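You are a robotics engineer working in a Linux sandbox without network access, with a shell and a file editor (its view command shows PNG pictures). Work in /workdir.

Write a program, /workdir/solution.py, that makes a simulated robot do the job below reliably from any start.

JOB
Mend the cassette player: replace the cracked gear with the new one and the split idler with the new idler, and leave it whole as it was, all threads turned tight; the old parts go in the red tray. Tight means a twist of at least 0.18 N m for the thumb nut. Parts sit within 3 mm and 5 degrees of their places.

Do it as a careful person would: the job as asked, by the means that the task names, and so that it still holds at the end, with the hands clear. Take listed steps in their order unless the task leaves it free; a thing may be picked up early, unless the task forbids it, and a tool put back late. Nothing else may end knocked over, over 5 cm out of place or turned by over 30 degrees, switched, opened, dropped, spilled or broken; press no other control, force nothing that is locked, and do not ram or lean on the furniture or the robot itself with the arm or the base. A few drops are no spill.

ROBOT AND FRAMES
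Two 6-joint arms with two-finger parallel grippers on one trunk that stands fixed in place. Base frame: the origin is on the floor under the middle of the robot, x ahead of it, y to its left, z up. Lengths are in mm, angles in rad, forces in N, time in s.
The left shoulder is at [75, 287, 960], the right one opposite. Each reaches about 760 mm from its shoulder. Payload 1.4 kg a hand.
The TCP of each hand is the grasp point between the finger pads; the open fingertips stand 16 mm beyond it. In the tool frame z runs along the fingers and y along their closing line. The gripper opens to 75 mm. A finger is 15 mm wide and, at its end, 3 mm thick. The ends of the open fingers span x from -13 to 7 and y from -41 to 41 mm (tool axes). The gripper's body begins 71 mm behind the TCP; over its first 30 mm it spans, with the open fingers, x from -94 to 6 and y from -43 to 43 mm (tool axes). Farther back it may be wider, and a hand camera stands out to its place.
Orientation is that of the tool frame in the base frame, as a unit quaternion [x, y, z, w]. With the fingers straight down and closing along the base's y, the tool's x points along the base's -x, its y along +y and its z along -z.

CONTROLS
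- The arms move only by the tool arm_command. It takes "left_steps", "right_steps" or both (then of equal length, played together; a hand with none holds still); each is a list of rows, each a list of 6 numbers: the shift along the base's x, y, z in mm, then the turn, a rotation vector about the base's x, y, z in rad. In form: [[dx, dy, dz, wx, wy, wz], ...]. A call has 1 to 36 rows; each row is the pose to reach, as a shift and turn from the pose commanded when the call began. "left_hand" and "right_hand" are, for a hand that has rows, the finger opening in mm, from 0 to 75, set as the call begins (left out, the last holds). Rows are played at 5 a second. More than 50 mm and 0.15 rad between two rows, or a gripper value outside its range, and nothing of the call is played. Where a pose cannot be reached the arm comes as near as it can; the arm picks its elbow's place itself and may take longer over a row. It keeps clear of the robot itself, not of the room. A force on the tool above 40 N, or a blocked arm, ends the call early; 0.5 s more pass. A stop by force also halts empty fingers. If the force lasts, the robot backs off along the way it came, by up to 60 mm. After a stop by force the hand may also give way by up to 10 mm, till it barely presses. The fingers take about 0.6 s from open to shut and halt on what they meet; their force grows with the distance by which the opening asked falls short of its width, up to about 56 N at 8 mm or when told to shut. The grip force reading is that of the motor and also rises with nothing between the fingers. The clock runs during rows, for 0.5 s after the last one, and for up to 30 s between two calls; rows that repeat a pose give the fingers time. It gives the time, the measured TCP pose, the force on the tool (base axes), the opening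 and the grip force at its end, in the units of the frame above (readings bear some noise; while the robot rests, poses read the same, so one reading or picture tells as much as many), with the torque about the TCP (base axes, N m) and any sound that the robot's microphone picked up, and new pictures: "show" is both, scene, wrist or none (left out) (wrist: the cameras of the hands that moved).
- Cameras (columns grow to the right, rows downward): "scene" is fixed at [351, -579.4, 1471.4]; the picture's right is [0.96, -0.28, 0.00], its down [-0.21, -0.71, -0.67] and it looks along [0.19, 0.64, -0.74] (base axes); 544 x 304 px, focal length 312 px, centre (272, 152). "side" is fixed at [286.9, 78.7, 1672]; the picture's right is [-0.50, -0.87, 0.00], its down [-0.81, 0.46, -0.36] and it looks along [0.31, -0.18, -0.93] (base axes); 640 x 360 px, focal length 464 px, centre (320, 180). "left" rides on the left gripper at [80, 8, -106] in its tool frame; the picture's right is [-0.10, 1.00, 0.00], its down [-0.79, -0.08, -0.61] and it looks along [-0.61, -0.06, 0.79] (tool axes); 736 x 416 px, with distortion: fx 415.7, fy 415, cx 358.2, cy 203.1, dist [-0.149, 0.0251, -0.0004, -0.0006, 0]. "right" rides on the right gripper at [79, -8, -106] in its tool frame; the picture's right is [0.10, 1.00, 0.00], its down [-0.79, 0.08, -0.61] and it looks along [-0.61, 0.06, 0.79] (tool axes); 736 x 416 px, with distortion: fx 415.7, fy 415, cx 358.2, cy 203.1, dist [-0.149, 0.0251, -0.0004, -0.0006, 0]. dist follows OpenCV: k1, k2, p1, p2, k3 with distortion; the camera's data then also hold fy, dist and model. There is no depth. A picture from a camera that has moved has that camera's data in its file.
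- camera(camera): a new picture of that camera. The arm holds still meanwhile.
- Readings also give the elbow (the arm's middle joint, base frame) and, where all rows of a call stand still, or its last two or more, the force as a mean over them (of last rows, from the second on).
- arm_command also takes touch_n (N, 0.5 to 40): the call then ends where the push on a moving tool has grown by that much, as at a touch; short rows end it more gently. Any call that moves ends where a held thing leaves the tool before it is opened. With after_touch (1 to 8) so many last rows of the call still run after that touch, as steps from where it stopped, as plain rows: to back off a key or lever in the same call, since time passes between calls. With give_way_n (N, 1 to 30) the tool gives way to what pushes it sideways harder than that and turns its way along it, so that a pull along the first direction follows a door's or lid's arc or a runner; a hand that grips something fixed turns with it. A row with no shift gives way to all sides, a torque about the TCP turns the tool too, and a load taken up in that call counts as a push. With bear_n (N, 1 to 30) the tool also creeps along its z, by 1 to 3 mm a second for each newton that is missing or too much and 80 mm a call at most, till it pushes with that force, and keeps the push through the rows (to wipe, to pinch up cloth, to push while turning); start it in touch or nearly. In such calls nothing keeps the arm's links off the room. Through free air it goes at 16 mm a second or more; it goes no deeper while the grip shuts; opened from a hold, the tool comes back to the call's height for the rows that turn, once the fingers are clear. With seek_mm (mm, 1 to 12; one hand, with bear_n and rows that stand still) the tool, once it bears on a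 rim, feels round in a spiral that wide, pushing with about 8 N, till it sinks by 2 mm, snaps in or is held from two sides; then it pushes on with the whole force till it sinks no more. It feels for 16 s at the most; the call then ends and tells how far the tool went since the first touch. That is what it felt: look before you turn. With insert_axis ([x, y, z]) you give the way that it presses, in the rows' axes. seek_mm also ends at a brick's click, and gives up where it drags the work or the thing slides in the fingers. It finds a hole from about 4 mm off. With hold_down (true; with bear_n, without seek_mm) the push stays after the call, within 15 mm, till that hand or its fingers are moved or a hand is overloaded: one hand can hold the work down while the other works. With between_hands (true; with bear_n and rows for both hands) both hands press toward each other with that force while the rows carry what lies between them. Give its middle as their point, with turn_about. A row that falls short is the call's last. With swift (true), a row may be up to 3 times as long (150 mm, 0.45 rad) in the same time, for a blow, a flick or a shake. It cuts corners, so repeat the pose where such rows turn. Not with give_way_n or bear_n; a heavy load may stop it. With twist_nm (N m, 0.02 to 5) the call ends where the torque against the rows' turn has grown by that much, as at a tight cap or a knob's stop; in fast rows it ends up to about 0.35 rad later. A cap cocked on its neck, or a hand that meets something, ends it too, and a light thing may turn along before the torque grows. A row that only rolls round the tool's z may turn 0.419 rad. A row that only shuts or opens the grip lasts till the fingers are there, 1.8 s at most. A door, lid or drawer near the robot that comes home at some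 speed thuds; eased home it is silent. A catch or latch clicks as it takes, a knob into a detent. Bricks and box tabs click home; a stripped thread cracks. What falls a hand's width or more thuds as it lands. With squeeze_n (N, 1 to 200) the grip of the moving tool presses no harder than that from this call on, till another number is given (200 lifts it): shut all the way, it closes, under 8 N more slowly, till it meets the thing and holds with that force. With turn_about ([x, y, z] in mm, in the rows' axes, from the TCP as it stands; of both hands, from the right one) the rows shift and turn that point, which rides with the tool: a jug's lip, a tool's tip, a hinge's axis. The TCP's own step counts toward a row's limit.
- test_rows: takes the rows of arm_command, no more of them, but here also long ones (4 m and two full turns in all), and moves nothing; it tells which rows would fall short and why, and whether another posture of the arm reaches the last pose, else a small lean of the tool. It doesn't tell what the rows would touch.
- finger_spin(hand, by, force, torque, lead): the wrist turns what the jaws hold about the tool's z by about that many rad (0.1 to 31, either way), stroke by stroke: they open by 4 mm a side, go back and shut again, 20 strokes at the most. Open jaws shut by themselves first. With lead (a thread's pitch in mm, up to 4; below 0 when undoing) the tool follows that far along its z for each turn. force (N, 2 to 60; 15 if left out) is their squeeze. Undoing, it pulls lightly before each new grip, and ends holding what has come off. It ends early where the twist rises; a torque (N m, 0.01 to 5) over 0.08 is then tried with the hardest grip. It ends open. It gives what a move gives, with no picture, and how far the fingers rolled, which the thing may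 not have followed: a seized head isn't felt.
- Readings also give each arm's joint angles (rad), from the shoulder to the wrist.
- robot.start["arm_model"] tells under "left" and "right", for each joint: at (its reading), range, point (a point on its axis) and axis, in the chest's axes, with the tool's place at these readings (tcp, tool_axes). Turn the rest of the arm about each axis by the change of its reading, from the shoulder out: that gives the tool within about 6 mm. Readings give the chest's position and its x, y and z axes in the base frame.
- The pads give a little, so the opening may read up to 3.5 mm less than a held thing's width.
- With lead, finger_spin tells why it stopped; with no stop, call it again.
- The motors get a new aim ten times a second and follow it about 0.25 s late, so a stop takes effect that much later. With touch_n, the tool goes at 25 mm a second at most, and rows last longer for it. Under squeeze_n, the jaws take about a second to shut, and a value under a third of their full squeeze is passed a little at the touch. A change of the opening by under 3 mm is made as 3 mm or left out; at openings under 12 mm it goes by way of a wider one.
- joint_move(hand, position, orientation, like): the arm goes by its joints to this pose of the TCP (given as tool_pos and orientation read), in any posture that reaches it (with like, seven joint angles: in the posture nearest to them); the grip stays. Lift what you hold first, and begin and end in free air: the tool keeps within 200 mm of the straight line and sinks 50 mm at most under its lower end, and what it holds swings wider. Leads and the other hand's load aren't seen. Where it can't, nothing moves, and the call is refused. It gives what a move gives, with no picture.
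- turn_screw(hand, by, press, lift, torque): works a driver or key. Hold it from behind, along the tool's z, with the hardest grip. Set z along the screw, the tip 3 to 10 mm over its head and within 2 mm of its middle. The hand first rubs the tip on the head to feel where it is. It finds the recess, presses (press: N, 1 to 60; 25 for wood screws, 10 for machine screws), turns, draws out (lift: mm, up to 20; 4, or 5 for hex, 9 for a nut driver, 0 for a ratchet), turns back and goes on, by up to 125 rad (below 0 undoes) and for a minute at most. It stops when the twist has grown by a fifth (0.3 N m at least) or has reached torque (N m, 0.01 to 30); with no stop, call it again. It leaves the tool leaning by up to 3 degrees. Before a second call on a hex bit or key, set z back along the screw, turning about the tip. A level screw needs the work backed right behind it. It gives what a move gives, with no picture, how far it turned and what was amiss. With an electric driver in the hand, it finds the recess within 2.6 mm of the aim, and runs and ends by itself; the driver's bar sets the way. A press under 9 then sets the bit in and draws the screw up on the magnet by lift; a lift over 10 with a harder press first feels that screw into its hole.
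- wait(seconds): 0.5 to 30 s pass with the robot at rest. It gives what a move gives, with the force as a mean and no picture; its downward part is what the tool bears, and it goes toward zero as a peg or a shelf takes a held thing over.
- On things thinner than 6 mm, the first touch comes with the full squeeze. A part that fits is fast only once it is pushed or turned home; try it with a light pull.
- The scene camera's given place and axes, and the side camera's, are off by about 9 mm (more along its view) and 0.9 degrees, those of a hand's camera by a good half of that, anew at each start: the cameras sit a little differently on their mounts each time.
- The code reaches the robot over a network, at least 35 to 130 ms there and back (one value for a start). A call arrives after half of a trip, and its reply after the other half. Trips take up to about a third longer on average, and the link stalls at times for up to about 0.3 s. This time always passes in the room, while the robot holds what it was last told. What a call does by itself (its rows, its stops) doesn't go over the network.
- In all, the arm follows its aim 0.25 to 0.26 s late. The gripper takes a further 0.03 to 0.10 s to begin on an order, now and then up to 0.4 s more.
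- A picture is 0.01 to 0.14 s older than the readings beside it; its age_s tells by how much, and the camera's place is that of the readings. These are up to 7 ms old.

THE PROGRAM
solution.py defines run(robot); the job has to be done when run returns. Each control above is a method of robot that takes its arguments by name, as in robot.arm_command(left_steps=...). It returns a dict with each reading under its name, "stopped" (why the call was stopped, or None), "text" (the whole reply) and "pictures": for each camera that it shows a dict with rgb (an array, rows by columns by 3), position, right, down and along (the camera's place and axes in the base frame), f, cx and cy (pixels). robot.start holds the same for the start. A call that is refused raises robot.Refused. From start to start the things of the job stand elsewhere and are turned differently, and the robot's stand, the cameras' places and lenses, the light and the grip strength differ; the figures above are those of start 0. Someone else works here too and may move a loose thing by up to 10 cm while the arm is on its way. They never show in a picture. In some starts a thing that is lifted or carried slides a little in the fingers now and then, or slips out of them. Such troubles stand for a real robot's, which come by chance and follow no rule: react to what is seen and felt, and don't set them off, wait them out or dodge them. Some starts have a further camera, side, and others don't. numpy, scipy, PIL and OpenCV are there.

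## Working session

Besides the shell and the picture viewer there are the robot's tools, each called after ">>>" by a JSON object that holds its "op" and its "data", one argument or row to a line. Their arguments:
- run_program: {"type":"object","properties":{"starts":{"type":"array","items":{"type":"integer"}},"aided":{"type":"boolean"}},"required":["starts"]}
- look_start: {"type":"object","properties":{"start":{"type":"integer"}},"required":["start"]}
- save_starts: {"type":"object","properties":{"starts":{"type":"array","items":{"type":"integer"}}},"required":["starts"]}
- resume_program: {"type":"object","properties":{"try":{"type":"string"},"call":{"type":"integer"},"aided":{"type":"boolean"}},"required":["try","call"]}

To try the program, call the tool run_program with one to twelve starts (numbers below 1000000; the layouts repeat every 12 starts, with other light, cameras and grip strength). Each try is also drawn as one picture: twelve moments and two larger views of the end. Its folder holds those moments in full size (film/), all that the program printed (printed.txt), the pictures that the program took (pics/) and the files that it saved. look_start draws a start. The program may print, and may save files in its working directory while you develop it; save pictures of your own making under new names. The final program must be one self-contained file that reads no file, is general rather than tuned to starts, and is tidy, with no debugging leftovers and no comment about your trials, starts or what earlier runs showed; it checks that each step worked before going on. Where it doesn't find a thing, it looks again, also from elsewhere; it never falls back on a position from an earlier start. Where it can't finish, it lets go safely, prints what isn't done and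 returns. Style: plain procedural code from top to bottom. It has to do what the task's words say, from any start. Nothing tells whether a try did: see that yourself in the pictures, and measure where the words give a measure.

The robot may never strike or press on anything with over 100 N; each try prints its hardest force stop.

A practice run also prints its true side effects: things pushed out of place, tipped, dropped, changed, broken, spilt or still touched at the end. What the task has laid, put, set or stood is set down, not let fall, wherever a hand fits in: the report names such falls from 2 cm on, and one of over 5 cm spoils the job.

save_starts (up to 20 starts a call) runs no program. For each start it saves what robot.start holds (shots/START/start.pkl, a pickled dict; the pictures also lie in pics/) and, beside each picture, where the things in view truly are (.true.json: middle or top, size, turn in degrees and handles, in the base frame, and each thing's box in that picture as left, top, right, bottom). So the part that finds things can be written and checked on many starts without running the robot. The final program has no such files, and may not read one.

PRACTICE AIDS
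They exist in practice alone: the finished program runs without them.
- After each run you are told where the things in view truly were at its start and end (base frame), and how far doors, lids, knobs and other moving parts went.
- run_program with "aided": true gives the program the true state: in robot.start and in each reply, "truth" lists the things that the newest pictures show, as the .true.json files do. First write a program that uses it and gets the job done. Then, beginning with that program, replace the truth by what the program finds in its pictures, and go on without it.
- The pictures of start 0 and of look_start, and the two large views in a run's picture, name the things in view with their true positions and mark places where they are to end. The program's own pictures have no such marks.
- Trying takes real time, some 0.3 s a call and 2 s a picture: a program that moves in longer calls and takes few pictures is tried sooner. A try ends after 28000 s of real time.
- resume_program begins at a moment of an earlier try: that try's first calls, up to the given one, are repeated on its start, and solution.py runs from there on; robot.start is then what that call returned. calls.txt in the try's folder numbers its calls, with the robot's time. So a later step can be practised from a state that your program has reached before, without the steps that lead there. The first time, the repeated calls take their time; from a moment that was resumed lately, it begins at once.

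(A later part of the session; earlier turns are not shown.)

```bash
cd /workdir && cat src2/b.py
```

```text
# ---------------------------------------------------------------- the arms

def read_tool(arm):
    reply = arm.job.reply
    return frame(reply[arm.side + '_tool_pos'], Rotation.from_quat(reply[arm.side + '_orientation']).as_rotvec())


def joints(arm):
    return np.array(arm.job.reply[arm.side + '_joint angles'])[JOINTS]


def width(arm):
    return arm.job.reply[arm.side + '_grip_width']


def new_arm(job, side):
    """An arm's model and state.

    fix corrects the six joint readings, the shoulder's pose and the tool's pose; mount is the camera's pose on the
    tool; player is the player's pose as this arm last saw it; goal is the commanded pose; held is the pose of the
    part in the hand, in the tool frame.
    """
    model = job.reply['arm_model'][side]
    axes, points, zero, span = (np.array(model[key], float)[JOINTS] for key in ('axis', 'point', 'at', 'range'))
    span[2, 0] = .3
    arm = SimpleNamespace(job=job, side=side, axes=axes / np.linalg.norm(axes, axis=1, keepdims=True), points=points,
                          zero=zero, span=span, chest=frame(job.reply['chest position']),
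                          tool=frame(model['tcp'], Rotation.from_matrix(np.transpose(model['tool_axes'])).as_rotvec()),
                          fix=np.zeros(18), player=None, shut=False, part=None, held=None, out=True)
    arm.goal = read_tool(arm)
    pic = job.reply['pictures'][side]
    axes = np.array([pic['right'], pic['down'], pic['along']]).T
    given = inv(arm.goal) @ frame(pic['position'], Rotation.from_matrix(axes).as_rotvec())
    T, quality, _ = fit(pic, inv(given), lambda T: finger_edges(width(arm)), (5, 5, 7, .006, .006, .006), 40)
    log('mount %.2f' % quality)  # dev
    arm.mount = inv(T) if quality > .3 else given
    return arm


def forward(arm, q):
    """Tool pose and Jacobian of the arm's model at joint angles q."""
    T, ways, places = arm.chest, [], []
    for axis, point, angle in zip(arm.axes, arm.points, q - arm.zero):
        ways.append(T[:3, :3] @ axis)
        places.append(put(T, point))
        link = frame(turn=axis * angle)
        link[:3, 3] = point - link[:3, :3] @ point
        T = T @ link
    T = T @ arm.tool
    return T, np.c_[np.cross(ways, T[:3, 3] - places), ways].T


def corrected(arm, q, fix):
    return frame(fix[6:9], fix[9:12]) @ forward(arm, q + fix[:6])[0] @ frame(fix[12:15], fix[15:])


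def tool_pose(arm):
    """Where the tool truly is."""
    q = joints(arm)
    return corrected(arm, q, arm.fix) @ inv(forward(arm, q)[0]) @ read_tool(arm)


def joint_step(J, miss, damping):
    scale = np.repeat([1, 200], 3)
    J = J * scale[:, None]
    return J.T @ np.linalg.solve(J @ J.T + damping * np.eye(6), miss * scale)


def solve(arm, T):
    """Joint readings that truly bring the tool to T, and by how much they miss it."""
    goal = inv(frame(arm.fix[6:9], arm.fix[9:12])) @ T @ inv(frame(arm.fix[12:15], arm.fix[15:]))
    q = np.array([np.arctan2(*(goal[1::-1, 3] - arm.points[0, 1::-1])) * arm.axes[0, 2], .7, 1.3, 1.1, 1.57, 0])
    for _ in range(40):
        here, J = forward(arm, q + arm.fix[:6])
        miss = gap(here, goal)
        size = np.linalg.norm(miss * np.repeat([1, 200], 3))
        if size < .1:
            break
        step = joint_step(J, miss, 9)
        q = np.clip(q + step * min(1, .6 / np.abs(step).max()), *arm.span.T)
    return q, size


def shoulder(arm):
    return put(frame(arm.fix[6:9], arm.fix[9:12]), [*arm.points[0, :2], TABLE + 100])[:2]


def bearing(arm, T):
    return np.arctan2(*(T[:2, 3] - shoulder(arm))[::-1])


def distance(arm, T):
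    return np.linalg.norm(T[:2, 3] - shoulder(arm))


def nearest_arm(job, T):
    return min(job.arms, key=lambda arm: distance(arm, T))


def reach_cost(arm, T):
    """Above zero where the arm falls short of T, is nearly stretched, or has its wrist near a stop."""
    q, miss = solve(arm, T)
    return miss + 30 * (max(0, .75 - q[2]) + max(0, abs(q[3]) - 1.4) + max(0, abs(q[5]) - 1.85))


# ---------------------------------------------------------------- moving

def play(arm, rows, opening=None, **options):
    """Play rows and keep track of the commanded pose. A lost part or a stop that was not asked for is a surprise."""
    job, rows = arm.job, np.array(rows, float)
    if opening is not None:
        options[arm.side + '_hand'], arm.shut = float(opening), opening == 0
    try:
        job.reply = job.robot.arm_command(**{arm.side + '_steps': np.round(rows, 5).tolist()}, **options)
    except job.robot.Refused as refusal:
        log('REFUSED', refusal)  # dev
        raise Surprise('way') from refusal
    DEV.said()  # dev
    stopped = job.reply['stopped']
    if stopped or 'out of reach' in job.reply['text'] or 'now the measured' in job.reply['text']:
        arm.goal = read_tool(arm)
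    else:
        arm.goal = shifted(arm.goal, rows[-1])
    if arm.part and width(arm) < arm.part.size - 6:
        raise Surprise('part')
    if stopped and not ('twist_nm' in options and 'torque' in stopped):
        raise Surprise('way')
    return job.reply


def lead(arm):
    """How far the command lies ahead of the tool; beyond the joints' friction it tells of a push."""
    return gap(read_tool(arm), arm.goal)


def straight(move, count):
    return np.arange(1, count + 1)[:, None] / count * move


def glide(arm, T, pace=20.0, gain=1.0):
    """Go straight toward T, by pace mm a row."""
    q = joints(arm)
    miss = (gap(tool_pose(arm), T).reshape(2, 3) @ frame(turn=arm.fix[9:12])[:3, :3]).ravel()
    truly, as_read = forward(arm, q + arm.fix[:6])[1], forward(arm, q)[1]
    move = gain * (miss + (as_read - truly) @ joint_step(truly, miss, 25))
    count = np.ceil(max(np.linalg.norm(move[:3]) / pace, np.linalg.norm(move[3:]) / .1))
    play(arm, straight(move, int(np.clip(count, 1, 36))))


def sweep(arm, poses, **options):
    """Follow a path of poses that begins where the tool is."""
    path = [forward(arm, solve(arm, T)[0])[0] for T in poses]
    return play(arm, [gap(path[0], T) for T in path[1:]], **options)


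def travel(arm, T, opening=None):
    """Go to T through free air by turning the joints evenly."""
    start, end = joints(arm), solve(arm, T)[0]
    legs = int(np.abs(end - start).max() / 1.8) + 1
    for stop in np.linspace(start, end, legs + 1)[1:]:
        for count in range(1, 37):
            path = [forward(arm, q)[0] for q in np.linspace(joints(arm), stop, count + 1)]
            rows = np.array([gap(path[0], pose) for pose in path])
            steps = np.diff(rows, axis=0)
            if np.linalg.norm(steps[:, :3], axis=1).max() < 35 and np.linalg.norm(steps[:, 3:], axis=1).max() < .14:
                break
        play(arm, rows[1:], opening)
    if np.linalg.norm(lead(arm)[:3]) > 14: log('BIG LEAD', lead(arm) * DEG)  # dev


def settle(arm, T, within, tries=6, points=((0, 0, 16),)):
    """Correct for the soft joints until the given points of the tool frame are where T puts them."""
    for _ in range(tries):
        here = tool_pose(arm)
        miss = put(T, points) - put(here, points)
        if (np.linalg.norm(miss[:, :2], axis=1).max() < within and abs(miss[:, 2].mean()) < max(2, 1.5 * within)
                and np.linalg.norm(gap(here, T)[3:]) < .025):
            return
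        glide(arm, T, gain=.7)


def touch_down(arm, T, depth):
    """Step down over T until the hand stops following; False if it gets depth below T without a touch."""
    while (height := tool_pose(arm)[2, 3]) > T[2, 3] - depth:
        glide(arm, raised(blend(tool_pose(arm), raised(T, height - T[2, 3]), .5), -4), 2.1)
        if height - tool_pose(arm)[2, 3] < 1.2 and lead(arm)[2] < -5.5:
            return True
    return False


def relax(arm, upward=1.0):
    """Take the command back to where the tool is, so that it pushes no more."""
    move = [0, 0, upward, 0, 0, 0] - lead(arm)
    play(arm, straight(move, int(max(np.linalg.norm(move[:3]) / 6, np.linalg.norm(move[3:]) / .1)) + 1))


def high(T):
    return raised(T, max(CLEAR - T[2, 3], 15))


def rise(arm):
    glide(arm, high(tool_pose(arm)), 12)


def fingers(arm, opening, **options):
    play(arm, np.zeros((1, 6)), opening, **options)


def home(arm):
    if arm.out:
        travel(arm, down([290, 1.15 * arm.points[0, 1], 960], 0), 0)
    arm.out = False


def use(arm):
    """Only one arm at a time is out over the table."""
    for other in arm.job.arms:
        if other is not arm:
            home(other)
    arm.out = True
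    arm.job.busy = arm


# ---------------------------------------------------------------- looking

def snap(arm):
    """A view: the hand camera's picture, its true pose, and the pixels that the fingers hide."""
    pic = play(arm, np.zeros((2, 6)), show='wrist')['pictures'][arm.side]
    DEV.keep(arm, pic)  # dev
    return SimpleNamespace(pic=pic, cam=tool_pose(arm) @ arm.mount, hidden=finger_mask(pic, arm.mount, width(arm)))


def past_load(arm, view):
    """The view without what the held part hides."""
    mask = view.hidden.astype(np.uint8)
    for solid in arm.part.solids if arm.part else []:
        paint(mask, outline(view.pic, inv(arm.mount) @ arm.held, solid), 1, 15)
    return SimpleNamespace(pic=view.pic, cam=view.cam, hidden=mask > 0)


def look_at(arm, target, turn, pitch, away):
    """View of a point from about that far away, with the hand turned and tilted so against the arm's direction."""
    use(arm)
    way = bearing(arm, frame(target))
    options = []
    for lean in np.arange(0, .65, .08):
        T = frame(turn=lean * np.array([np.sin(way), -np.cos(way), 0])) @ down((0, 0, 0), way + turn, pitch)
        cam = T @ arm.mount
        ray = cam[:3, :3] @ [0, -.18, 1]
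        far = max(away, (target[2] - cam[2, 3] - CLEAR - 45 * bool(arm.part)) / ray[2])
        options.append(frame(target - cam[:3, 3] - far * ray) @ T)
    travel(arm, min(options, key=lambda T: max(reach_cost(arm, T), .5)), 0)
    return past_load(arm, snap(arm))


def see_player(arm, view):
    view, solids = past_load(arm, view), player_solids(arm.job)
    T, quality, _ = fit_solids(view, solids, arm.player, (4, 4, 3, .01, .01, .02), 12)
    if quality < .6:
        other, better, _ = fit_solids(view, solids, arm.player, (12, 12, 4, .02, .02, .06), 40)
        if better > quality + .03:
            T, quality = other, better
    DEV.draw('player %.2f' % quality)  # dev
    log('   look %.2f' % quality, gap(arm.player, T) * DEG)  # dev
    if quality < .42:
        raise Surprise('player')
    arm.player = T


def look(arm):
    """A view of the player from close by, which also corrects where this arm has it."""
    view = snap(arm)
    see_player(arm, view)
    return view


def see_part(view, part, guess, spread, reaches=(10, 30)):
    T, quality = fit_part(view, part, guess, spread, reaches)
    if quality < .42:
        part.wrong.append(guess[:2, 3])
        raise Surprise('part')
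    return T


def see_held(arm, view):
    T, quality = fit_part(view, arm.part, tool_pose(arm) @ arm.held, IN_HAND, (6, 16), 0)
    if quality > .45:
        arm.held = inv(tool_pose(arm)) @ T


def sits(arm, part):
    """Look whether the part sits on its pin or stud, and note how far up a nut is."""
    view = look(arm)
    seat = arm.player @ part.seat
    T, quality = fit_part(view, part, raised(seat, part.up), PINNED, (6, 14))
    x, y, up = (inv(seat) @ T)[:3, 3]
    part.fitted = quality > .5 and np.hypot(x, y) < 2 and -3 < up < 3 + THREAD * part.threaded
    part.up = np.clip(up, 0, THREAD) if part.fitted and part.threaded else 0.0
    log('   sits', part.fitted, '%.2f up %.1f' % (quality, up))  # dev
    return part.fitted


# ---------------------------------------------------------------- calibration and the map of the table

def find_player(arm):
    """Pose of the player and its information matrix, searching from several places."""
    job = arm.job
    places = [np.array([480, y, TABLE + PLATE]) for y in (-40, 80, -140)]
    if job.player is not None:
        places.insert(0, put(job.player, [-35, 0, PLATE]))
    for turn in (0, .6, -.6):
        for place in places:
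            view = look_at(arm, place, turn, .1, 330)
            for guess in spot_player(view, place):
                T, quality, information = fit_solids(view, player_solids(job), guess, ROUGHLY, 24)
                DEV.draw('find player %.2f' % quality)  # dev
                log('find player %.2f' % quality)  # dev
                if quality > .55:
                    return T, information
    raise Trouble('the cassette player was not found')


def place_player(job, T):
    job.player = level(T)
    for arm in job.arms:
        arm.player = job.player


def on_tool(arm, T):
    """Joint readings and the pose T as seen from the tool, which stay true when the calibration changes."""
    return joints(arm), inv(corrected(arm, joints(arm), arm.fix)) @ T


def calibrate(arm, sightings):
    """Choose the arm's corrections so that all its sightings put the player in one place."""
    prior = np.repeat([.05, .05, 25, .03, 1.5, .01], 3)
    noise = np.diag(np.square([1, 1, .7, .003, .003, .003]))
    floor = np.diag(np.repeat([.01, 100], 3))
    roots = [np.linalg.cholesky(inv(inv(information + floor) + noise)).T for _, _, information in sightings]

    def misses(fix):
        errors = [gap(np.eye(4), inv(corrected(arm, q, fix) @ seen) @ arm.job.player) for q, seen, _ in sightings]
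        return np.concatenate([root @ error for root, error in zip(roots, errors)] + [fix / prior])

    arm.fix = least_squares(misses, arm.fix, x_scale=prior, max_nfev=12).x
    DEV.res = np.linalg.norm(misses(arm.fix)[:-18].reshape(-1, 6), axis=1)  # dev


def survey(arm):
    """Calibrate the arm on views of the player from all round, then view its side of the table; gives the views."""
    job = arm.job
    T, information = find_player(arm)
    if job.player is None:
        place_player(job, T)
    sightings, views = [(*on_tool(arm, T), information)], []
    calibrate(arm, sightings)
    for turn, pitch, away in ((0, .4, 230), (.9, 0, 300), (1.5, 0, 220), (0, 0, 220), (-.9, 0, 300), (-1.5, 0, 220)):
        view = look_at(arm, put(job.player, [-25, 0, 45]), turn, pitch, away)
        views.append((view, *on_tool(arm, view.cam)))
        T, quality, information = fit_solids(view, player_solids(job), job.player, ROUGHLY, 24)
        DEV.draw('survey %.2f' % quality)  # dev
        log('survey %.2f/%.0f' % (quality, np.linalg.norm(gap(job.player, T)[:3])))  # dev
        if quality > .45:
            sightings.append((*on_tool(arm, T), information))
            calibrate(arm, sightings)
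    log('fix', DEV.res, np.degrees(arm.fix[:6]), arm.fix[6:9], np.degrees(arm.fix[9:12]))  # dev
    if len(sightings) < 5:
        raise Surprise('player')
    for view, q, cam in views:
        view.cam = corrected(arm, q, arm.fix) @ cam
    side = np.sign(arm.points[0, 1])
    return [view for view, _, _ in views] + [look_at(arm, np.array([470, y * side, TABLE]), turn * side, -.1, 380)
                                             for y, turn in ((200, 0), (330, 0), (330, .8), (330, -.8))]


def find_tray(job, name, arm=None):
    """Look for a tray where it was last seen, then all over the table; an arm that is given does all the looking."""
    places = [job.trays[name].pose[:2, 3]] if name in job.trays else []
    for place in places + [(x, y) for y in (-300, -120, 120, 300) for x in (420, 560)]:
        target = np.array([*place, TABLE])
        views = [look_at(arm or nearest_arm(job, frame(target)), target, turn, -.1, 380) for turn in (0, .8, -.8)]
        if tray := spot_tray(views, name):
            return tray
    raise Trouble(f'the {name} tray was not found')


def map_table(job, views):
    """Note the trays, the near edge of the green mat, and everything else that lies about."""
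    for name in TRAYS:
        job.trays[name] = spot_tray(views, name) or find_tray(job, name)
    rgb, points = mosaic(views, (450, 0, TABLE), (360, 600))
    green = coloured(rgb, 'green')
    if not (mats := patches(green, points)):
        raise Trouble('no free place on the table was found')
    job.mat = rectangle(mats[0])[0]
    turn = (heading(job.mat) + np.pi / 4) % (np.pi / 2) - np.pi / 4
    job.inward = np.array([np.cos(turn), np.sin(turn)])
    job.edge = np.percentile(mats[0] @ job.inward, .3)
    bare = (np.abs(hues(rgb)[..., :2]).max(-1) < .11) & (rgb.sum(-1) > np.median(rgb[green].sum(-1)))
    clutter = np.vstack([patch for patch in patches(~green & ~bare, points) if len(patch) > 60])[::3]
    beyond = [box_distance(tray.pose, tray.box, clutter) - 35 for tray in job.trays.values()]
    beyond += [box_distance(job.player, BODY, clutter) - 50, inland(job, clutter) - 5]
    job.clutter = np.vstack([clutter[np.min(beyond, 0) > 0], [[1e4, 0]]])


def inland(job, points):
    return points[:, :2] @ job.inward - job.edge


def elbow_room(job, points):
    """Distance from the trays and from the things that are no part of the job."""
    return np.min([cKDTree(job.clutter).query(points[:, :2])[0]]
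                  + [box_distance(tray.pose, tray.box, points) for tray in job.trays.values()], 0)


def support(job, T):
    """Height of what a part would lie on there."""
    boxes = [(job.player, CASE, PLATE), (job.player, BODY, 26)] + [(t.pose, t.box, 4) for t in job.trays.values()]
    return TABLE + next((height for pose, box, height in boxes if box_distance(pose, box, T[:2, 3])[0] < 0), 0)


def free_spot(job, part, arms, tray=None):
    """A pose for the part, on the table or in a tray, with room around it and in easy reach of those arms."""
    x, y = np.meshgrid(np.arange(220, 700, 6.), np.arange(-600, 600, 6.))
    spots = np.c_[x.ravel(), y.ravel()]
    far = np.array([np.linalg.norm(spots - shoulder(arm), axis=1) for arm in arms])
    effort = (np.maximum(0, far - 430) ** 2 / 200 + np.maximum(0, 300 - far) / 2).sum(0)
    effort += .05 * np.linalg.norm(spots - job.player[:2, 3], axis=1)
    spots, effort = spots[far.max(0) < 640], effort[far.max(0) < 640]
    others = [(cKDTree(spine(p, p.place)[:, :2]), p.size / 2) for p in other_parts(job, part) if not p.fitted]
    options = []
    for yaw in np.arange(0, np.pi, np.pi / 8) if part.along else [0]:
        limits = []
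        for end in spine(part, frame(turn=[0, 0, yaw]))[::2, :2]:
            points = spots + end
            limits += [tree.query(points)[0] - radius for tree, radius in others]
            if tray:
                limits += [-box_distance(tray.pose, tray.box, points) - 8]
            else:
                limits += [elbow_room(job, points), box_distance(job.player, BODY, points), inland(job, points) + 5,
                           450 - np.linalg.norm(points - job.mat[:2, 3], axis=1)]
        room = np.min(limits, 0) - part.size / 2
        cost = effort + np.maximum(0, 35 - room) ** 2 / 15 + 30 * np.maximum(0, 7 - room)
        options.append((cost.min(), frame([*spots[cost.argmin()], TABLE + (4 if tray else 0)], [0, 0, yaw])))
        DEV.room[cost.min()] = room[cost.argmin()]  # dev
    DEV.spot(part, arms, *min(options, key=lambda option: option[0]))  # dev
    return min(options, key=lambda option: option[0])[1]


def work_place(job):
    """The nearest free pose of the player at which upright hands reach all its works."""
    def farthest(T):
        outer, inner = (T @ nut.seat for nut in job.nuts)
        return max(distance(job.right, outer), distance(job.right, T), min(distance(arm, inner) for arm in job.arms))

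    def cost(T):
        move = gap(start, T)
        return 6 * max(0, farthest(T) - 466) + np.linalg.norm(move[:2]) + 110 * abs(move[5])

    def room(T):
        return elbow_room(job, box_rim(T, BODY)).min()

    start = job.player
    if farthest(start) < 476:
        return start
    options = [frame([x, y, 0]) @ spun(start, turn)
               for x in range(-220, 30, 10) for y in range(-150, 60, 10) for turn in np.arange(-.9, .91, .1)]
    least = min(15, room(start) - 2)
    for T in sorted(options, key=cost):
        if (inland(job, box_rim(T, CASE)).min() > -10 and room(T) > 15
                and all(room(blend(start, T, share)) > least for share in (.3, .6))):
            return T
    return start


def pick_out(job, views, part, centre):
    """Pose of a part that lies flat near centre, or None; other parts and places that deceived twice don't count."""
    known = [(job.player @ p.seat if p.fitted else p.place)[:2, 3] for p in other_parts(job, part) if not p.along]
    known = np.array(known + part.wrong[:-1])
    found = [(None, .58)]
    for view in views:
        for height in (TABLE + 2, TABLE + PLATE - 1):
            for T in spot_part(view, part, [*centre[:2], height], 180):
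                if abs(support(job, T) - height) < 10 and np.linalg.norm(known - T[:2, 3], axis=1).min() > 15:
                    found.append(fit_part(view, part, level(T, support(job, T)), (4, 4, 2, .004, .004, .05), [6]))
    log('pick out', part.name, [('%.2f' % q, T[:3, 3]) for T, q in sorted(found[1:], key=lambda f: -f[1])[:3]])  # dev
    return max(found, key=lambda f: f[1])[0]


def search(job, part, last):
    """Look for a loose part about the pose that it last had, then farther off."""
    for shift in ((0, 0), (-110, 0), (110, 0), (0, 200), (0, -200)):
        target = np.array([*(last[:2, 3] + shift), TABLE])
        for turn in (0, .9, -.9):
            T = pick_out(job, [look_at(nearest_arm(job, frame(target)), target, turn, -.1, 340)], part, target)
            if T is not None:
                return T if np.cos(heading(T) - heading(last)) > 0 else spun(T, np.pi)
    raise Trouble(f'the {part.name} was not found')
```

```bash
cd /workdir && cat src2/c.py
```

```text
# ---------------------------------------------------------------- taking, laying down and fitting parts

def holding(part, pitch):
    """Pose of the tool that grips the part, in the part's frame."""
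    return down([-part.along, 0, part.grip + 5.4 * np.sin(pitch)], 0, pitch) @ frame([0, 0, -16])


def obstacles(arm, part):
    """Rows of x, y, top and radius of what the hand has to keep off."""
    job, player = arm.job, arm.player
    groups = [(put(player, [[*p.seat[:2, 3], p.pin]]), 6 if p.threaded else 2) for p in job.nuts + job.old + [job.reel]]
    groups += [(put(player, [[-39, 46.8, 50]]), 14), (box_rim(player, BODY, 30), 2)]
    groups += [(box_rim(t.pose, t.box - 3 * np.sign(t.box), t.height), 4) for t in job.trays.values()]
    groups += [(spine(p, pose_of(arm, p)), p.size / 2) for p in other_parts(job, part)]
    groups += [(at_height(job.clutter, TABLE + 80), 3)]
    return np.vstack([at_height(points, radius) for points, radius in groups])


def crowding(T, opening, around):
    """Above zero where the hand at pose T comes within 10 mm of an obstacle."""
    finger = np.array([[4, 1.5, 15, 2], [-4, 1.5, 15, 2], [-12, 2, 5, 2], [4, 2.5, 5, 3], [-20, 2, -4, 3],
                       [3, 4, -4, 4], [-28, 3, -17, 4], [0, 6, -20, 6]]) + [0, opening / 2, 0, 0]
    balls = np.vstack([finger, finger * [1, -1, 1, 1], [[85, 0, -100, 25], [-60, 0, -100, 30]]])
    points = put(T, balls[:, :3])[:, None]
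    beside = np.linalg.norm(points[..., :2] - around[:, :2], axis=2) - around[:, 3]
    room = np.maximum(beside, points[..., 2] - around[:, 2] + 2) - balls[:, 3:]
    return max(0, 10 - room.min()) ** 2 / 8


def strain(arm, T):
    """How awkward it is for the arm to be at T and over it."""
    cost = 0
    for pose in (T, high(T)):
        q, miss = solve(arm, pose)
        cost += 3 * miss + 20 * max(0, .75 - q[2]) + 30 * max(0, abs(q[3]) - 1.4)
        cost += 60 * max(0, abs(q[5]) - 1.8) + .15 * q[5] ** 2
    return cost


def spins(arm, part, place, hold, around, flip=0):
    """Cost and angle for each way to turn the hold about the part at place, best first; the bar has only two."""
    if part.along:
        ways = [(0, 0), (flip, np.pi)]
    else:
        ahead = bearing(arm, place) - heading(place @ hold) + np.pi
        ways = [(0, ahead + turn) for turn in np.arange(-1.8, 1.81, .15)]
    poses = [spun(place, angle) @ hold for _, angle in ways]
    return sorted((extra + strain(arm, T) + crowding(T, part.size + 12, around), angle)
                  for (extra, angle), T in zip(ways, poses))


def choose_hold(arm, part, goal, pitches):
    """The hold that suits both the part's place and its goal; the bar is kept the same way round if it can be."""
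    around, options = obstacles(arm, part), []
    for pitch in pitches:
        for cost, angle in spins(arm, part, pose_of(arm, part), holding(part, pitch), around)[:2 if part.along else 1]:
            hold = frame(turn=[0, 0, angle]) @ holding(part, pitch)
            options.append((cost + spins(arm, part, goal, hold, around, 4)[0][0] + 10 * pitch, hold))
    DEV.hold(arm, part, *min(options, key=lambda option: option[0]))  # dev
    return min(options, key=lambda option: option[0])[1]


def grip(arm, part, squeeze):
    fingers(arm, 0, squeeze_n=squeeze)
    if abs(width(arm) - part.size + 1) > 3:
        log('bad grip', part.name, where(arm))  # dev
        raise Surprise('part')


def let_go(arm, part):
    relax(arm)
    arm.part = None
    fingers(arm, part.size + (17 if part.threaded else 12))


def lift_off(arm, part):
    climb = 12 + (part.pin - part.seat[2, 3] - part.up) * part.fitted
    part.place = tool_pose(arm) @ arm.held
    arm.part, part.fitted, part.up, part.wrong = part, False, 0.0, []
    glide(arm, raised(tool_pose(arm), climb), 4)
    rise(arm)


def take(arm, part, goal, pitches):
    """Pick a part up, from its pin or from where it lies, with a hold that also suits the goal."""
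    use(arm)
    hold = choose_hold(arm, part, goal, pitches)
    travel(arm, high(pose_of(arm, part) @ hold), part.size + 14)
    for hover in (40, 20):
        glide(arm, raised(pose_of(arm, part) @ hold, hover), 15)
        if part.fitted:
            see_part(look(arm), part, pose_of(arm, part), FLAT, [6])
        else:
            part.place = see_part(snap(arm), part, part.place, LYING)
    place = pose_of(arm, part)
    settle(arm, raised(place @ hold, 14), 1.3)
    on_table = place[2, 3] < TABLE + 14
    if on_table:
        felt = touch_down(arm, raised(place @ hold, -part.grip), 10)
        floor = put(tool_pose(arm), FINGER[1:3] * [1, 0, 1])[:, 2].min() + FLEX
        log('   floor', felt, '%.1f %.1f' % (floor - place[2, 3], floor - TABLE), lead(arm)[:3])  # dev
        if not felt or floor > place[2, 3] + 7:
            raise Surprise('part')
        place = raised(place, floor - place[2, 3])
        relax(arm, -3)
    if not on_table or part.grip > 3:
        settle(arm, place @ hold, 1.3)
    grip(arm, part, 25)
    view = look(arm) if part.fitted else snap(arm)
    arm.held = inv(tool_pose(arm)) @ see_part(view, part, pose_of(arm, part) if part.fitted else place, FLAT)
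    log('   held', arm.held[:3, 3], where(arm))  # dev
    lift_off(arm, part)


def carry_over(arm, place):
    """Bring the held part high over place; gives place turned the way the part will come down."""
    hold = inv(arm.held)
    place = spun(place, spins(arm, arm.part, place, hold, obstacles(arm, arm.part), 4)[0][1])
    travel(arm, high(place @ hold))
    return place


def lay(arm, place, in_tray=False):
    """Set the held part down, by feel."""
    job, part = arm.job, arm.part
    place = carry_over(arm, place)
    view = snap(arm)
    see_held(arm, view)
    if in_tray and not red_under(past_load(arm, view), part, place):
        raise Surprise('tray')
    T = place @ inv(arm.held)
    glide(arm, raised(T, 14), 15)
    settle(arm, raised(T, 10), 2.5)
    felt = touch_down(arm, T, 12)
    here = tool_pose(arm) @ arm.held
    log('lay', part.name, felt, gap(place, here)[:3], lead(arm)[:3], here[:3, 3])  # dev
    if not felt or here[2, 3] > place[2, 3] + 7:
        job.clutter = np.vstack([job.clutter, spine(part, place)[:, :2]])
        raise Surprise('tray' if in_tray else 'way')
    part.place = level(here, here[2, 3])
    let_go(arm, part)
    rise(arm)


def thread_on(arm, depth):
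    """Bring the held part down over its pin until it has slid on by depth, feeling round where it catches."""
    part = arm.part
    seat = inv(arm.player) @ carry_over(arm, arm.player @ part.seat)
    mouth = raised(seat, part.pin - seat[2, 3])
    holes = [[-65, 0, 0], [65, 0, 0]] if part.along else [[0, 0, 0]]

    def aim(above, aside=(0, 0)):
        return arm.player @ frame([*aside, above]) @ mouth @ inv(arm.held)

    def offset():  # dev
        return (put(inv(arm.player) @ tool_pose(arm) @ arm.held, holes) - put(mouth, holes)).ravel()  # dev
    glide(arm, aim(22), 12)
    see_held(arm, look(arm))
    glide(arm, aim(6), 6)
    for attempt in range(14):
        see_held(arm, look(arm))
        aside = .55 * np.sqrt(attempt) * np.array([np.cos(2.4 * attempt), np.sin(2.4 * attempt)]) * (attempt > 1)
        settle(arm, aim(3, aside), .5, 8, put(arm.held, holes))
        log('   hover', attempt, offset(), aside, lead(arm)[:3], 'held', arm.held[:3, 3])  # dev
        if not touch_down(arm, aim(0, aside), depth):
            log('   on', offset(), lead(arm)[:3])  # dev
            return
        log('   CAUGHT', offset(), lead(arm)[:3])  # dev
        over = tool_pose(arm)[2, 3] - aim(0)[2, 3]
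        if abs(over) < 3:
            arm.held = inv(tool_pose(arm)) @ raised(tool_pose(arm) @ arm.held, -over)
        see_held(arm, look(arm))
        relax(arm)
        glide(arm, aim(4), 3)
    raise Trouble(f'the {part.name} would not go on')


def fit_on(arm):
    """Slide the held part home on its pin and look that it sits."""
    part = arm.part
    thread_on(arm, 6)
    touch_down(arm, raised(tool_pose(arm), -(inv(arm.player @ part.seat) @ tool_pose(arm) @ arm.held)[2, 3]), 6)
    log('   seated', (inv(arm.player @ part.seat) @ tool_pose(arm) @ arm.held)[:3, 3], lead(arm)[:3])  # dev
    part.fitted = True
    let_go(arm, part)
    part.place = arm.player @ part.seat
    glide(arm, raised(tool_pose(arm), 28), 6)
    if not sits(arm, part):
        raise Surprise('part')
    rise(arm)


# ---------------------------------------------------------------- thumb nuts

def on_nut(arm, nut, turn):
    """Tool pose that grips a nut on its stud, turned so against the arm's direction."""
    T = pose_of(arm, nut)
    return frame(T[:3, 3], [0, 0, bearing(arm, T) + turn]) @ holding(nut, 0)


def swing(arm, nut, to, lift=0.0, **options):
    """Turn the hand about the nut's axis, to that angle against the arm's direction."""
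    T, tool = pose_of(arm, nut), tool_pose(arm)
    by = to - ((heading(tool) - bearing(arm, T)) % (2 * np.pi) - np.pi)
    shares = np.linspace(0, 1, int(abs(by) / .125) + 2)
    return sweep(arm, [frame(T[:3, 3] + [0, 0, lift * s], [0, 0, by * s]) @ frame(-T[:3, 3]) @ tool for s in shares],
                 **options)


def reach_nut(arm, nut, turn):
    use(arm)
    travel(arm, high(on_nut(arm, nut, turn)), nut.size + 17)
    glide(arm, raised(on_nut(arm, nut, turn), 30), 15)
    look(arm)
    settle(arm, raised(on_nut(arm, nut, turn), 13), 2)


def grip_nut(arm, nut, turn):
    """Grip a nut on its stud; with all force if it is nearly down, which is what this gives."""
    nut.place = pose_of(arm, nut)
    if not sits(arm, nut):
        raise Surprise('part')
    settle(arm, on_nut(arm, nut, turn), 1.3)
    low = nut.up < 1.2
    grip(arm, nut, FULL if low else 28)
    return low


def unscrew(arm, nut):
    """Undo a nut with a light pull until it comes along, and lift it off."""
    reach_nut(arm, nut, -STROKE / 2)
    for _ in range(24):
        grip_nut(arm, nut, -STROKE / 2)
        start = tool_pose(arm)
        arm.held = inv(start) @ pose_of(arm, nut)
        swing(arm, nut, STROKE / 2, 8)
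        if tool_pose(arm)[2, 3] - start[2, 3] > 2.5:
            play(arm, straight([0, 0, 6, 0, 0, 0], 2))
        log('   undo rise %.1f' % (tool_pose(arm)[2, 3] - start[2, 3]), where(arm), DEV.nut(arm, nut))  # dev
        if tool_pose(arm)[2, 3] - start[2, 3] > 6:
            lift_off(arm, nut)
            return
        let_go(arm, nut)
        swing(arm, nut, -STROKE / 2)
    raise Trouble(f'the {nut.name} would not come off')


def start_thread(arm):
    """Set the held nut on its stud and give it a first turn under a light push."""
    nut = arm.part
    thread_on(arm, 2.5)
    touch_down(arm, tool_pose(arm), 6)
    log('   nut on', (inv(arm.player @ nut.seat) @ tool_pose(arm) @ arm.held)[:3, 3], lead(arm)[:3])  # dev
    nut.fitted, nut.up = True, THREAD
    swing(arm, nut, -STROKE / 2)
    let_go(arm, nut)
    rise(arm)


def do_up(arm, nut):
    """Run a nut down until it has twice withstood the tightening twist; False if it doesn't go down."""
    reach_nut(arm, nut, STROKE / 2)
    stops = 0
    for stroke in range(28):
        low = grip_nut(arm, nut, STROKE / 2)
        reply = swing(arm, nut, -STROKE / 2, -4 if nut.up > THREAD - 1 else -.5, twist_nm=TIGHT if low else .16)
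        log('   do up', stroke, 'up %.1f' % nut.up, bool(reply['stopped']), where(arm), DEV.nut(arm, nut))  # dev
        stops = stops + 1 if low and reply['stopped'] else 0
        let_go(arm, nut)
        if stops == 2 or nut.up > THREAD + 2 - .3 * stroke:
            break
        swing(arm, nut, STROKE / 2)
    rise(arm)
    return stops == 2


# ---------------------------------------------------------------- the steps of the job

def shift_player(job, target):
    """Slide the closed player to target, holding it by its bridge bar."""
    def hold(yaw, pitch):
        return down([-33, 0, 50], yaw, pitch) @ frame([0, 0, -16])

    def cost(arm, yaw, pitch):
        poses = [blend(job.player, target, share) @ hold(yaw, pitch) for share in (0, .5, 1)]
        return sum(reach_cost(arm, raised(T, up)) for T in poses for up in (0, 50)) + 8 * abs(pitch)

    if apart(job.player, target) < 15:
        return
    ways = [(arm, yaw, pitch) for arm in job.arms for yaw in (0, np.pi) for pitch in np.arange(-.1, .45, .1)]
    arm, yaw, pitch = min(ways, key=lambda way: cost(*way))
    log('shift', arm.side, yaw, pitch, cost(arm, yaw, pitch), gap(job.player, target) * DEG)  # dev
    use(arm)
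    travel(arm, high(arm.player @ hold(yaw, pitch)), 40)
    for hover, pace, lower in ((38, 15, 28), (8, 8, 0)):
        glide(arm, raised(arm.player @ hold(yaw, pitch), hover), pace)
        look(arm)
        settle(arm, raised(arm.player @ hold(yaw, pitch), lower), 1.5)
    grip(arm, job.bar, 45)
    held = inv(tool_pose(arm)) @ arm.player
    play(arm, straight([0, 0, 24, 0, 0, 0], 6))
    for _ in range(12):
        view = snap(arm)
        arm.player = tool_pose(arm) @ held
        see_player(arm, view)
        job.player, held = level(arm.player), inv(tool_pose(arm)) @ arm.player
        log('  drag', gap(arm.player, target) * DEG, 'lead', lead(arm) * DEG)  # dev
        if apart(job.player, target) < 8:
            break
        move = gap(job.player, target)
        share = 1 / max(1, np.linalg.norm(move[:2]) / 45, abs(move[5]) / .25)
        sweep(arm, [blend(job.player, target, s) @ inv(job.player) @ tool_pose(arm) for s in np.linspace(0, share, 9)])
    relax(arm)
    fingers(arm, 40)
    rise(arm)
    look(arm)
    place_player(job, arm.player)


def arm_for(job, part, other):
    """The arm that holds the part, or else the one that best reaches both its seat and that other pose."""
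    seat = job.player @ part.seat
    able = [arm for arm in job.arms if arm.part is part]
    able = able or [arm for arm in job.arms if distance(arm, seat) < (480 if part.threaded else 520)]
    return min(able or [nearest_arm(job, seat)], key=lambda arm: max(distance(arm, seat), distance(arm, other)))


def fetch(arm, part, goal, upright=False):
    """Get the part into this hand; if it is too far off, the other hand first lays it within reach."""
    job, pitches = arm.job, np.arange(0, .65, .1)
    if arm.part is part:
        return
    helper = nearest_arm(job, pose_of(arm, part))
    if distance(arm, pose_of(arm, part)) > (490 if upright else 545) and (helper is not arm or upright):
        spot = free_spot(job, part, [helper, arm])
        take(helper, part, spot, pitches)
        lay(helper, spot)
    take(arm, part, goal, [0] if upright else pitches)


def prepare(job, _):
    """Calibrate both arms and find everything."""
    job.player = None
    views = survey(job.right) + survey(job.left)
    job.start = job.player
    map_table(job, views)
    tray = job.trays['blue'].pose
    for part in job.new:
        part.place = pick_out(job, views[-4:], part, tray[:3, 3])
        if part.place is None:
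            part.place = search(job, part, tray)


def park(job, part):
    """Take a part off the player and lay it on the table."""
    if all(nut.fitted and nut.up < 1.2 for nut in job.nuts):
        shift_player(job, work_place(job))
    arm = arm_for(job, part, job.player @ part.seat if part.fitted else part.place)
    spot = free_spot(job, part, [arm])
    if part.threaded and part.fitted:
        unscrew(arm, part)
    elif part.fitted or arm.part or support(job, part.place) > TABLE + 4:
        fetch(arm, part, spot)
    if arm.part:
        lay(arm, spot)


def scrap(job, part):
    """Lay an old part in the red tray."""
    tray = job.trays['red']
    arm = next((arm for arm in job.arms if arm.part is part), nearest_arm(job, tray.pose))
    spot = free_spot(job, part, [arm], tray)
    fetch(arm, part, spot)
    lay(arm, spot, in_tray=True)


def mount(job, part):
    """Put a part in its place in the player, and tighten it if it is a nut."""
    seat = job.player @ part.seat
    arm = arm_for(job, part, seat if part.fitted else part.place)
    if not part.fitted:
        fetch(arm, part, seat, upright=part.threaded)
        if part.threaded:
            start_thread(arm)
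        else:
            fit_on(arm)
    if part.threaded and not do_up(arm, part):
        unscrew(arm, part)
        raise Surprise('way')


def check_scrap(job, part):
    """Look that an old part lies in the red tray, and lay it there again if it doesn't."""
    view = look_at(nearest_arm(job, part.place), part.place[:3, 3], 0, -.1, 240)
    part.place = see_part(view, part, part.place, LYING)
    rgb, seen, _ = top_view(view, part.place[:3, 3], (part.size / 2 + 15,) * 2, 2.0)
    tray = job.trays['red']
    log('check', part.name, coloured(rgb, 'red')[seen].sum() / seen.sum(), box_distance(tray.pose, tray.box, part.place[:2, 3]))  # dev
    if coloured(rgb, 'red')[seen].sum() < .3 * seen.sum() or box_distance(tray.pose, tray.box, part.place[:2, 3]) > 0:
        job.trays['red'] = find_tray(job, 'red')
        scrap(job, part)
        raise Surprise('way')


def put_back(job, _):
    """Slide the player back to where it stood, if that place is still free."""
    if elbow_room(job, box_rim(job.start, BODY)).min() > -5:
        shift_player(job, job.start)


def free_hand(arm):
    """Stop pushing, let go of anything but a loose part, and go straight up."""
    if arm.part and (arm.part.fitted or width(arm) < arm.part.size - 6):
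        arm.part.place, arm.part = tool_pose(arm) @ arm.held, None
    relax(arm)
    if arm.shut and not arm.part and width(arm) > 3:
        fingers(arm, min(75, width(arm) + 14))
    rise(arm)


def recover(job, part, what):
    """After a surprise, free the hand and find again what was not as expected."""
    arm = job.busy
    log('SURPRISE', what, where(arm) if arm.player is not None else '', DEV.truth(part))  # dev
    free_hand(arm)
    if job.start is None:
        return
    if what == 'tray':
        job.trays['red'] = find_tray(job, 'red', arm)
    elif what == 'player' or part is None:
        place_player(job, find_player(arm)[0])
    elif not arm.part:
        last, seat = pose_of(arm, part), job.player @ part.seat
        taken = any(p.fitted and np.allclose(p.seat, part.seat) for p in other_parts(job, part))
        if not taken and np.linalg.norm(last[:2, 3] - seat[:2, 3]) < 30:
            part.place = last
            look_at(nearest_arm(job, seat), seat[:3, 3], 0, 0, 190)
            if sits(job.busy, part):
                return
        part.fitted = False
        part.place = search(job, part, last)


def persist(job, step, part):
    """Do a step, and after each surprise recover and do it again."""
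    what = None
    for _ in range(10):
        try:
            if what:
                recover(job, part, what)
            return step(job, part)
        except Surprise as surprise:
            what = surprise.args[0]
    raise Trouble(f'the {what} was again and again not as expected')


def withdraw(job):
    """Set down whatever is still held and take both hands away."""
    for _ in range(3):
        try:
            arm = job.busy
            free_hand(arm)
            if arm.part:
                lay(arm, free_spot(job, arm.part, [arm]))
            for arm in job.arms:
                home(arm)
            return
        except Surprise:
            continue


def new_job(robot):
    job = SimpleNamespace(robot=robot, reply=robot.start, player=None, start=None, trays={})
    DEV.job = job  # dev
    job.left, job.right = job.arms = [new_arm(job, side) for side in ('left', 'right')]
    job.busy = job.right
    describe_player(job)
    return job


def run(robot):
    job = new_job(robot)
    steps = [('find the things', prepare, None)]
    steps += [(f'take off the {part.name}', park, part) for part in job.nuts + [job.bar, job.reel]]
    for old, new in zip(job.old, job.new):
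        steps += [(f'put the {old.name} in the red tray', scrap, old), (f'fit the {new.name}', mount, new)]
    steps += [(f'put back the {part.name}', mount, part) for part in [job.reel, job.bar]]
    steps += [(f'screw the {nut.name} on tight', mount, nut) for nut in job.nuts]
    steps += [(f'check the {part.name} in the red tray', check_scrap, part) for part in job.old]
    steps += [('slide the player back', put_back, None)]
    for index, (_, step, part) in enumerate(steps):
        try:
            persist(job, step, part)
        except Trouble as trouble:
            print(f'Stopped: {trouble}. Not done:', '; '.join(text for text, _, _ in steps[index:]) + '.')
            break
    withdraw(job)
```

```bash
cd /workdir && cat src2/dev.py; ls; ls runs | tail -30
```

```text
import pickle, traceback
np.set_printoptions(precision=1, suppress=True, linewidth=190)
DEG = np.array([1, 1, 1, 57.3, 57.3, 57.3])
DEV = SimpleNamespace(job=None, n=0, kept=[], fits=[], dbg=None, room={}, calls=0, step=0, skip=0, quiet=False)
def log(*a):
    if DEV.job is None or DEV.quiet:
        return print(*a)
    with open('log.txt', 'a') as f:
        print('%4.0f #%d' % (DEV.job.reply['t'], DEV.n), *a, file=f)
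def _draw(label, dbg=None):
    dbg = dbg or DEV.dbg
    if dbg is None or DEV.job is None or DEV.quiet: return
    pic, uv, w = dbg
    DEV.n += 1
    im = (255 * (pic['rgb'][:, :, ::-1] / 255.) ** .7).astype(np.uint8)
    for p, x in zip(uv, w):
        cv2.circle(im, tuple((p + .5).astype(int).tolist()), 1, (0, 255, 0) if x > .4 else (0, 0, 255), -1)
    cv2.putText(im, '%s t=%.0f' % (label, DEV.job.reply['t']), (200, 400), 0, .6, (0, 255, 255), 1)
    cv2.imwrite('d%03d.jpg' % DEV.n, im)
def _best(name):
    fits, DEV.fits = DEV.fits, []
    if not fits: return log('   see', name, 'nothing')
    q, dbg, g = max(fits, key=lambda f: f[0])
    _draw('%s %.2f' % (name, q), dbg)
    log('   see', name, ' '.join('%.2f' % f[0] for f in fits[:12]), g * DEG[:len(g)])
def _keep(arm, pic):
    job = arm.job
    DEV.kept.append(dict(side=arm.side, n=DEV.n, pic={k: (cv2.imencode('.png', v)[1] if k == 'rgb' else v) for k, v in pic.items()}, tool=tool_pose(arm), mount=arm.mount, width=width(arm), player=arm.player, t=job.reply['t'], truth=job.reply.get('truth'), held=arm.held, part=arm.part and arm.part.name, parts=[(p.name, p.fitted, p.up, p.place) for p in job.parts]))
def _said():
    DEV.calls += 1
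    r = DEV.job.reply
    s = ' | '.join(l for l in r['text'].split('\n') if l and not l.startswith(('left_', 'right_', 'chest', 't:', 'left joints', 'right joints')) and 'picture' not in l)
    if s or r['stopped']: log('SAID', s)
def _spot(part, arms, cost, T):
    log('spot', part.name, T[:2, 3], 'yaw %.1f room %.0f cost %.0f' % (heading(T), DEV.room[cost], cost), [int(distance(a, T)) for a in arms])
def _hold(arm, part, cost, hold):
    T = pose_of(arm, part) @ hold
    log('take', part.name, arm.side, 'pitch %.1f cost %.1f d %.0f turn %.1f' % (np.arccos(-hold[2, 2]), cost, distance(arm, T), (heading(T) - bearing(arm, T)) % (2 * np.pi) - np.pi))
def _nut(arm, nut):
    c = [t for t in DEV.job.reply.get('truth') or [] if t['name'] == 'thumb nut']
    if not c: return ''
    t = min(c, key=lambda t: np.linalg.norm(np.array(t['centre']) - tool_pose(arm)[:3, 3]))
    return 'TRUE %s %s' % (t['centre'][2], t['yaw'])
def _truth(part):
    return [(t['name'], t['centre'], t['yaw'], t['tilt']) for t in DEV.job.reply.get('truth') or [] if part and t['name'].split()[-1] == part.name.split()[-1]]
DEV.draw, DEV.best, DEV.keep, DEV.said, DEV.spot, DEV.hold, DEV.nut, DEV.truth = _draw, _best, _keep, _said, _spot, _hold, _nut, _truth
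def where(arm):
    T = inv(arm.player) @ tool_pose(arm)
    r = arm.job.reply
    return 'tip %s ax %s yaw %.0f q2 %.2f q5 %.2f w %.1f F %s Mz %s lead %s' % (put(T, [0, 0, 16]), np.degrees(T[:2, 2]), np.degrees(np.arctan2(-T[1, 0], -T[0, 0])), joints(arm)[2], joints(arm)[5], width(arm), r[arm.side + '_contact_force'], r[arm.side + '_ft_torque'][2], lead(arm) * DEG)

_persist, _new_job, _run = persist, new_job, run
def persist(job, step, part):
    k = DEV.step
    DEV.step += 1
    if k < DEV.skip: return
    log('=== step', k, step.__name__, part and part.name, 'call', DEV.calls)
    robot, job.robot = job.robot, None
    pickle.dump((job, k, DEV.calls, DEV.n), open('ck%d.pkl' % k, 'wb'))
    job.robot = robot
    try:
        return _persist(job, step, part)
    except Trouble as t:
        log('TROUBLE', t)
        raise
def new_job(robot):
    if robot.start['t'] < 1:
        return _new_job(robot)
    job, DEV.skip, DEV.calls, DEV.n = pickle.load(open(open('/workdir/resume.txt').read().strip(), 'rb'))
    job.robot, job.reply, DEV.job = robot, robot.start, job
    fresh = SimpleNamespace()
    describe_player(fresh)
    job.deck = fresh.deck
    for p, q in zip(job.parts, fresh.parts):
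        p.__dict__.update({k: v for k, v in q.__dict__.items() if k not in ('up', 'fitted', 'place', 'wrong')})
    return job
def run(robot):
    import time
    t0 = time.process_time()
    try:
        _run(robot)
    finally:
        log('END cpu %.0f calls %d pics %d' % (time.process_time() - t0, DEV.calls, len(DEV.kept)))
        pickle.dump(DEV.kept, open('kept.pkl', 'wb'))
b.sh
ba0.pkl
ba0.py
build.sh
explore_head.py
fing.py
fing2.py
kin.py
kk.py
km.py
lay.py
mont.py
pics
pm.pkl
pm.py
resume.txt
runs
shots
solution.py
spot.pkl
src
src2
src_old1
start0
t_find.py
t_map.py
t_spot.py
t_spot2.py
tmp1.py
tmp2.py
tmp3.py
tmp4.py
tmp5.py
tmp6.py
v
vis.py
zoom.py
012_start10
013_start10
014_start1
014_start3
014_start4
014_start6
015_start1
015_start6
016_start0
016_start1
016_start10
016_start11
016_start2
016_start3
016_start4
016_start5
016_start6
016_start7
016_start8
016_start9
017_start10
018_start10
018_start11
019_start10
020_start10
021_start10
022_start10
023_start10
024_start10
024_start3
```

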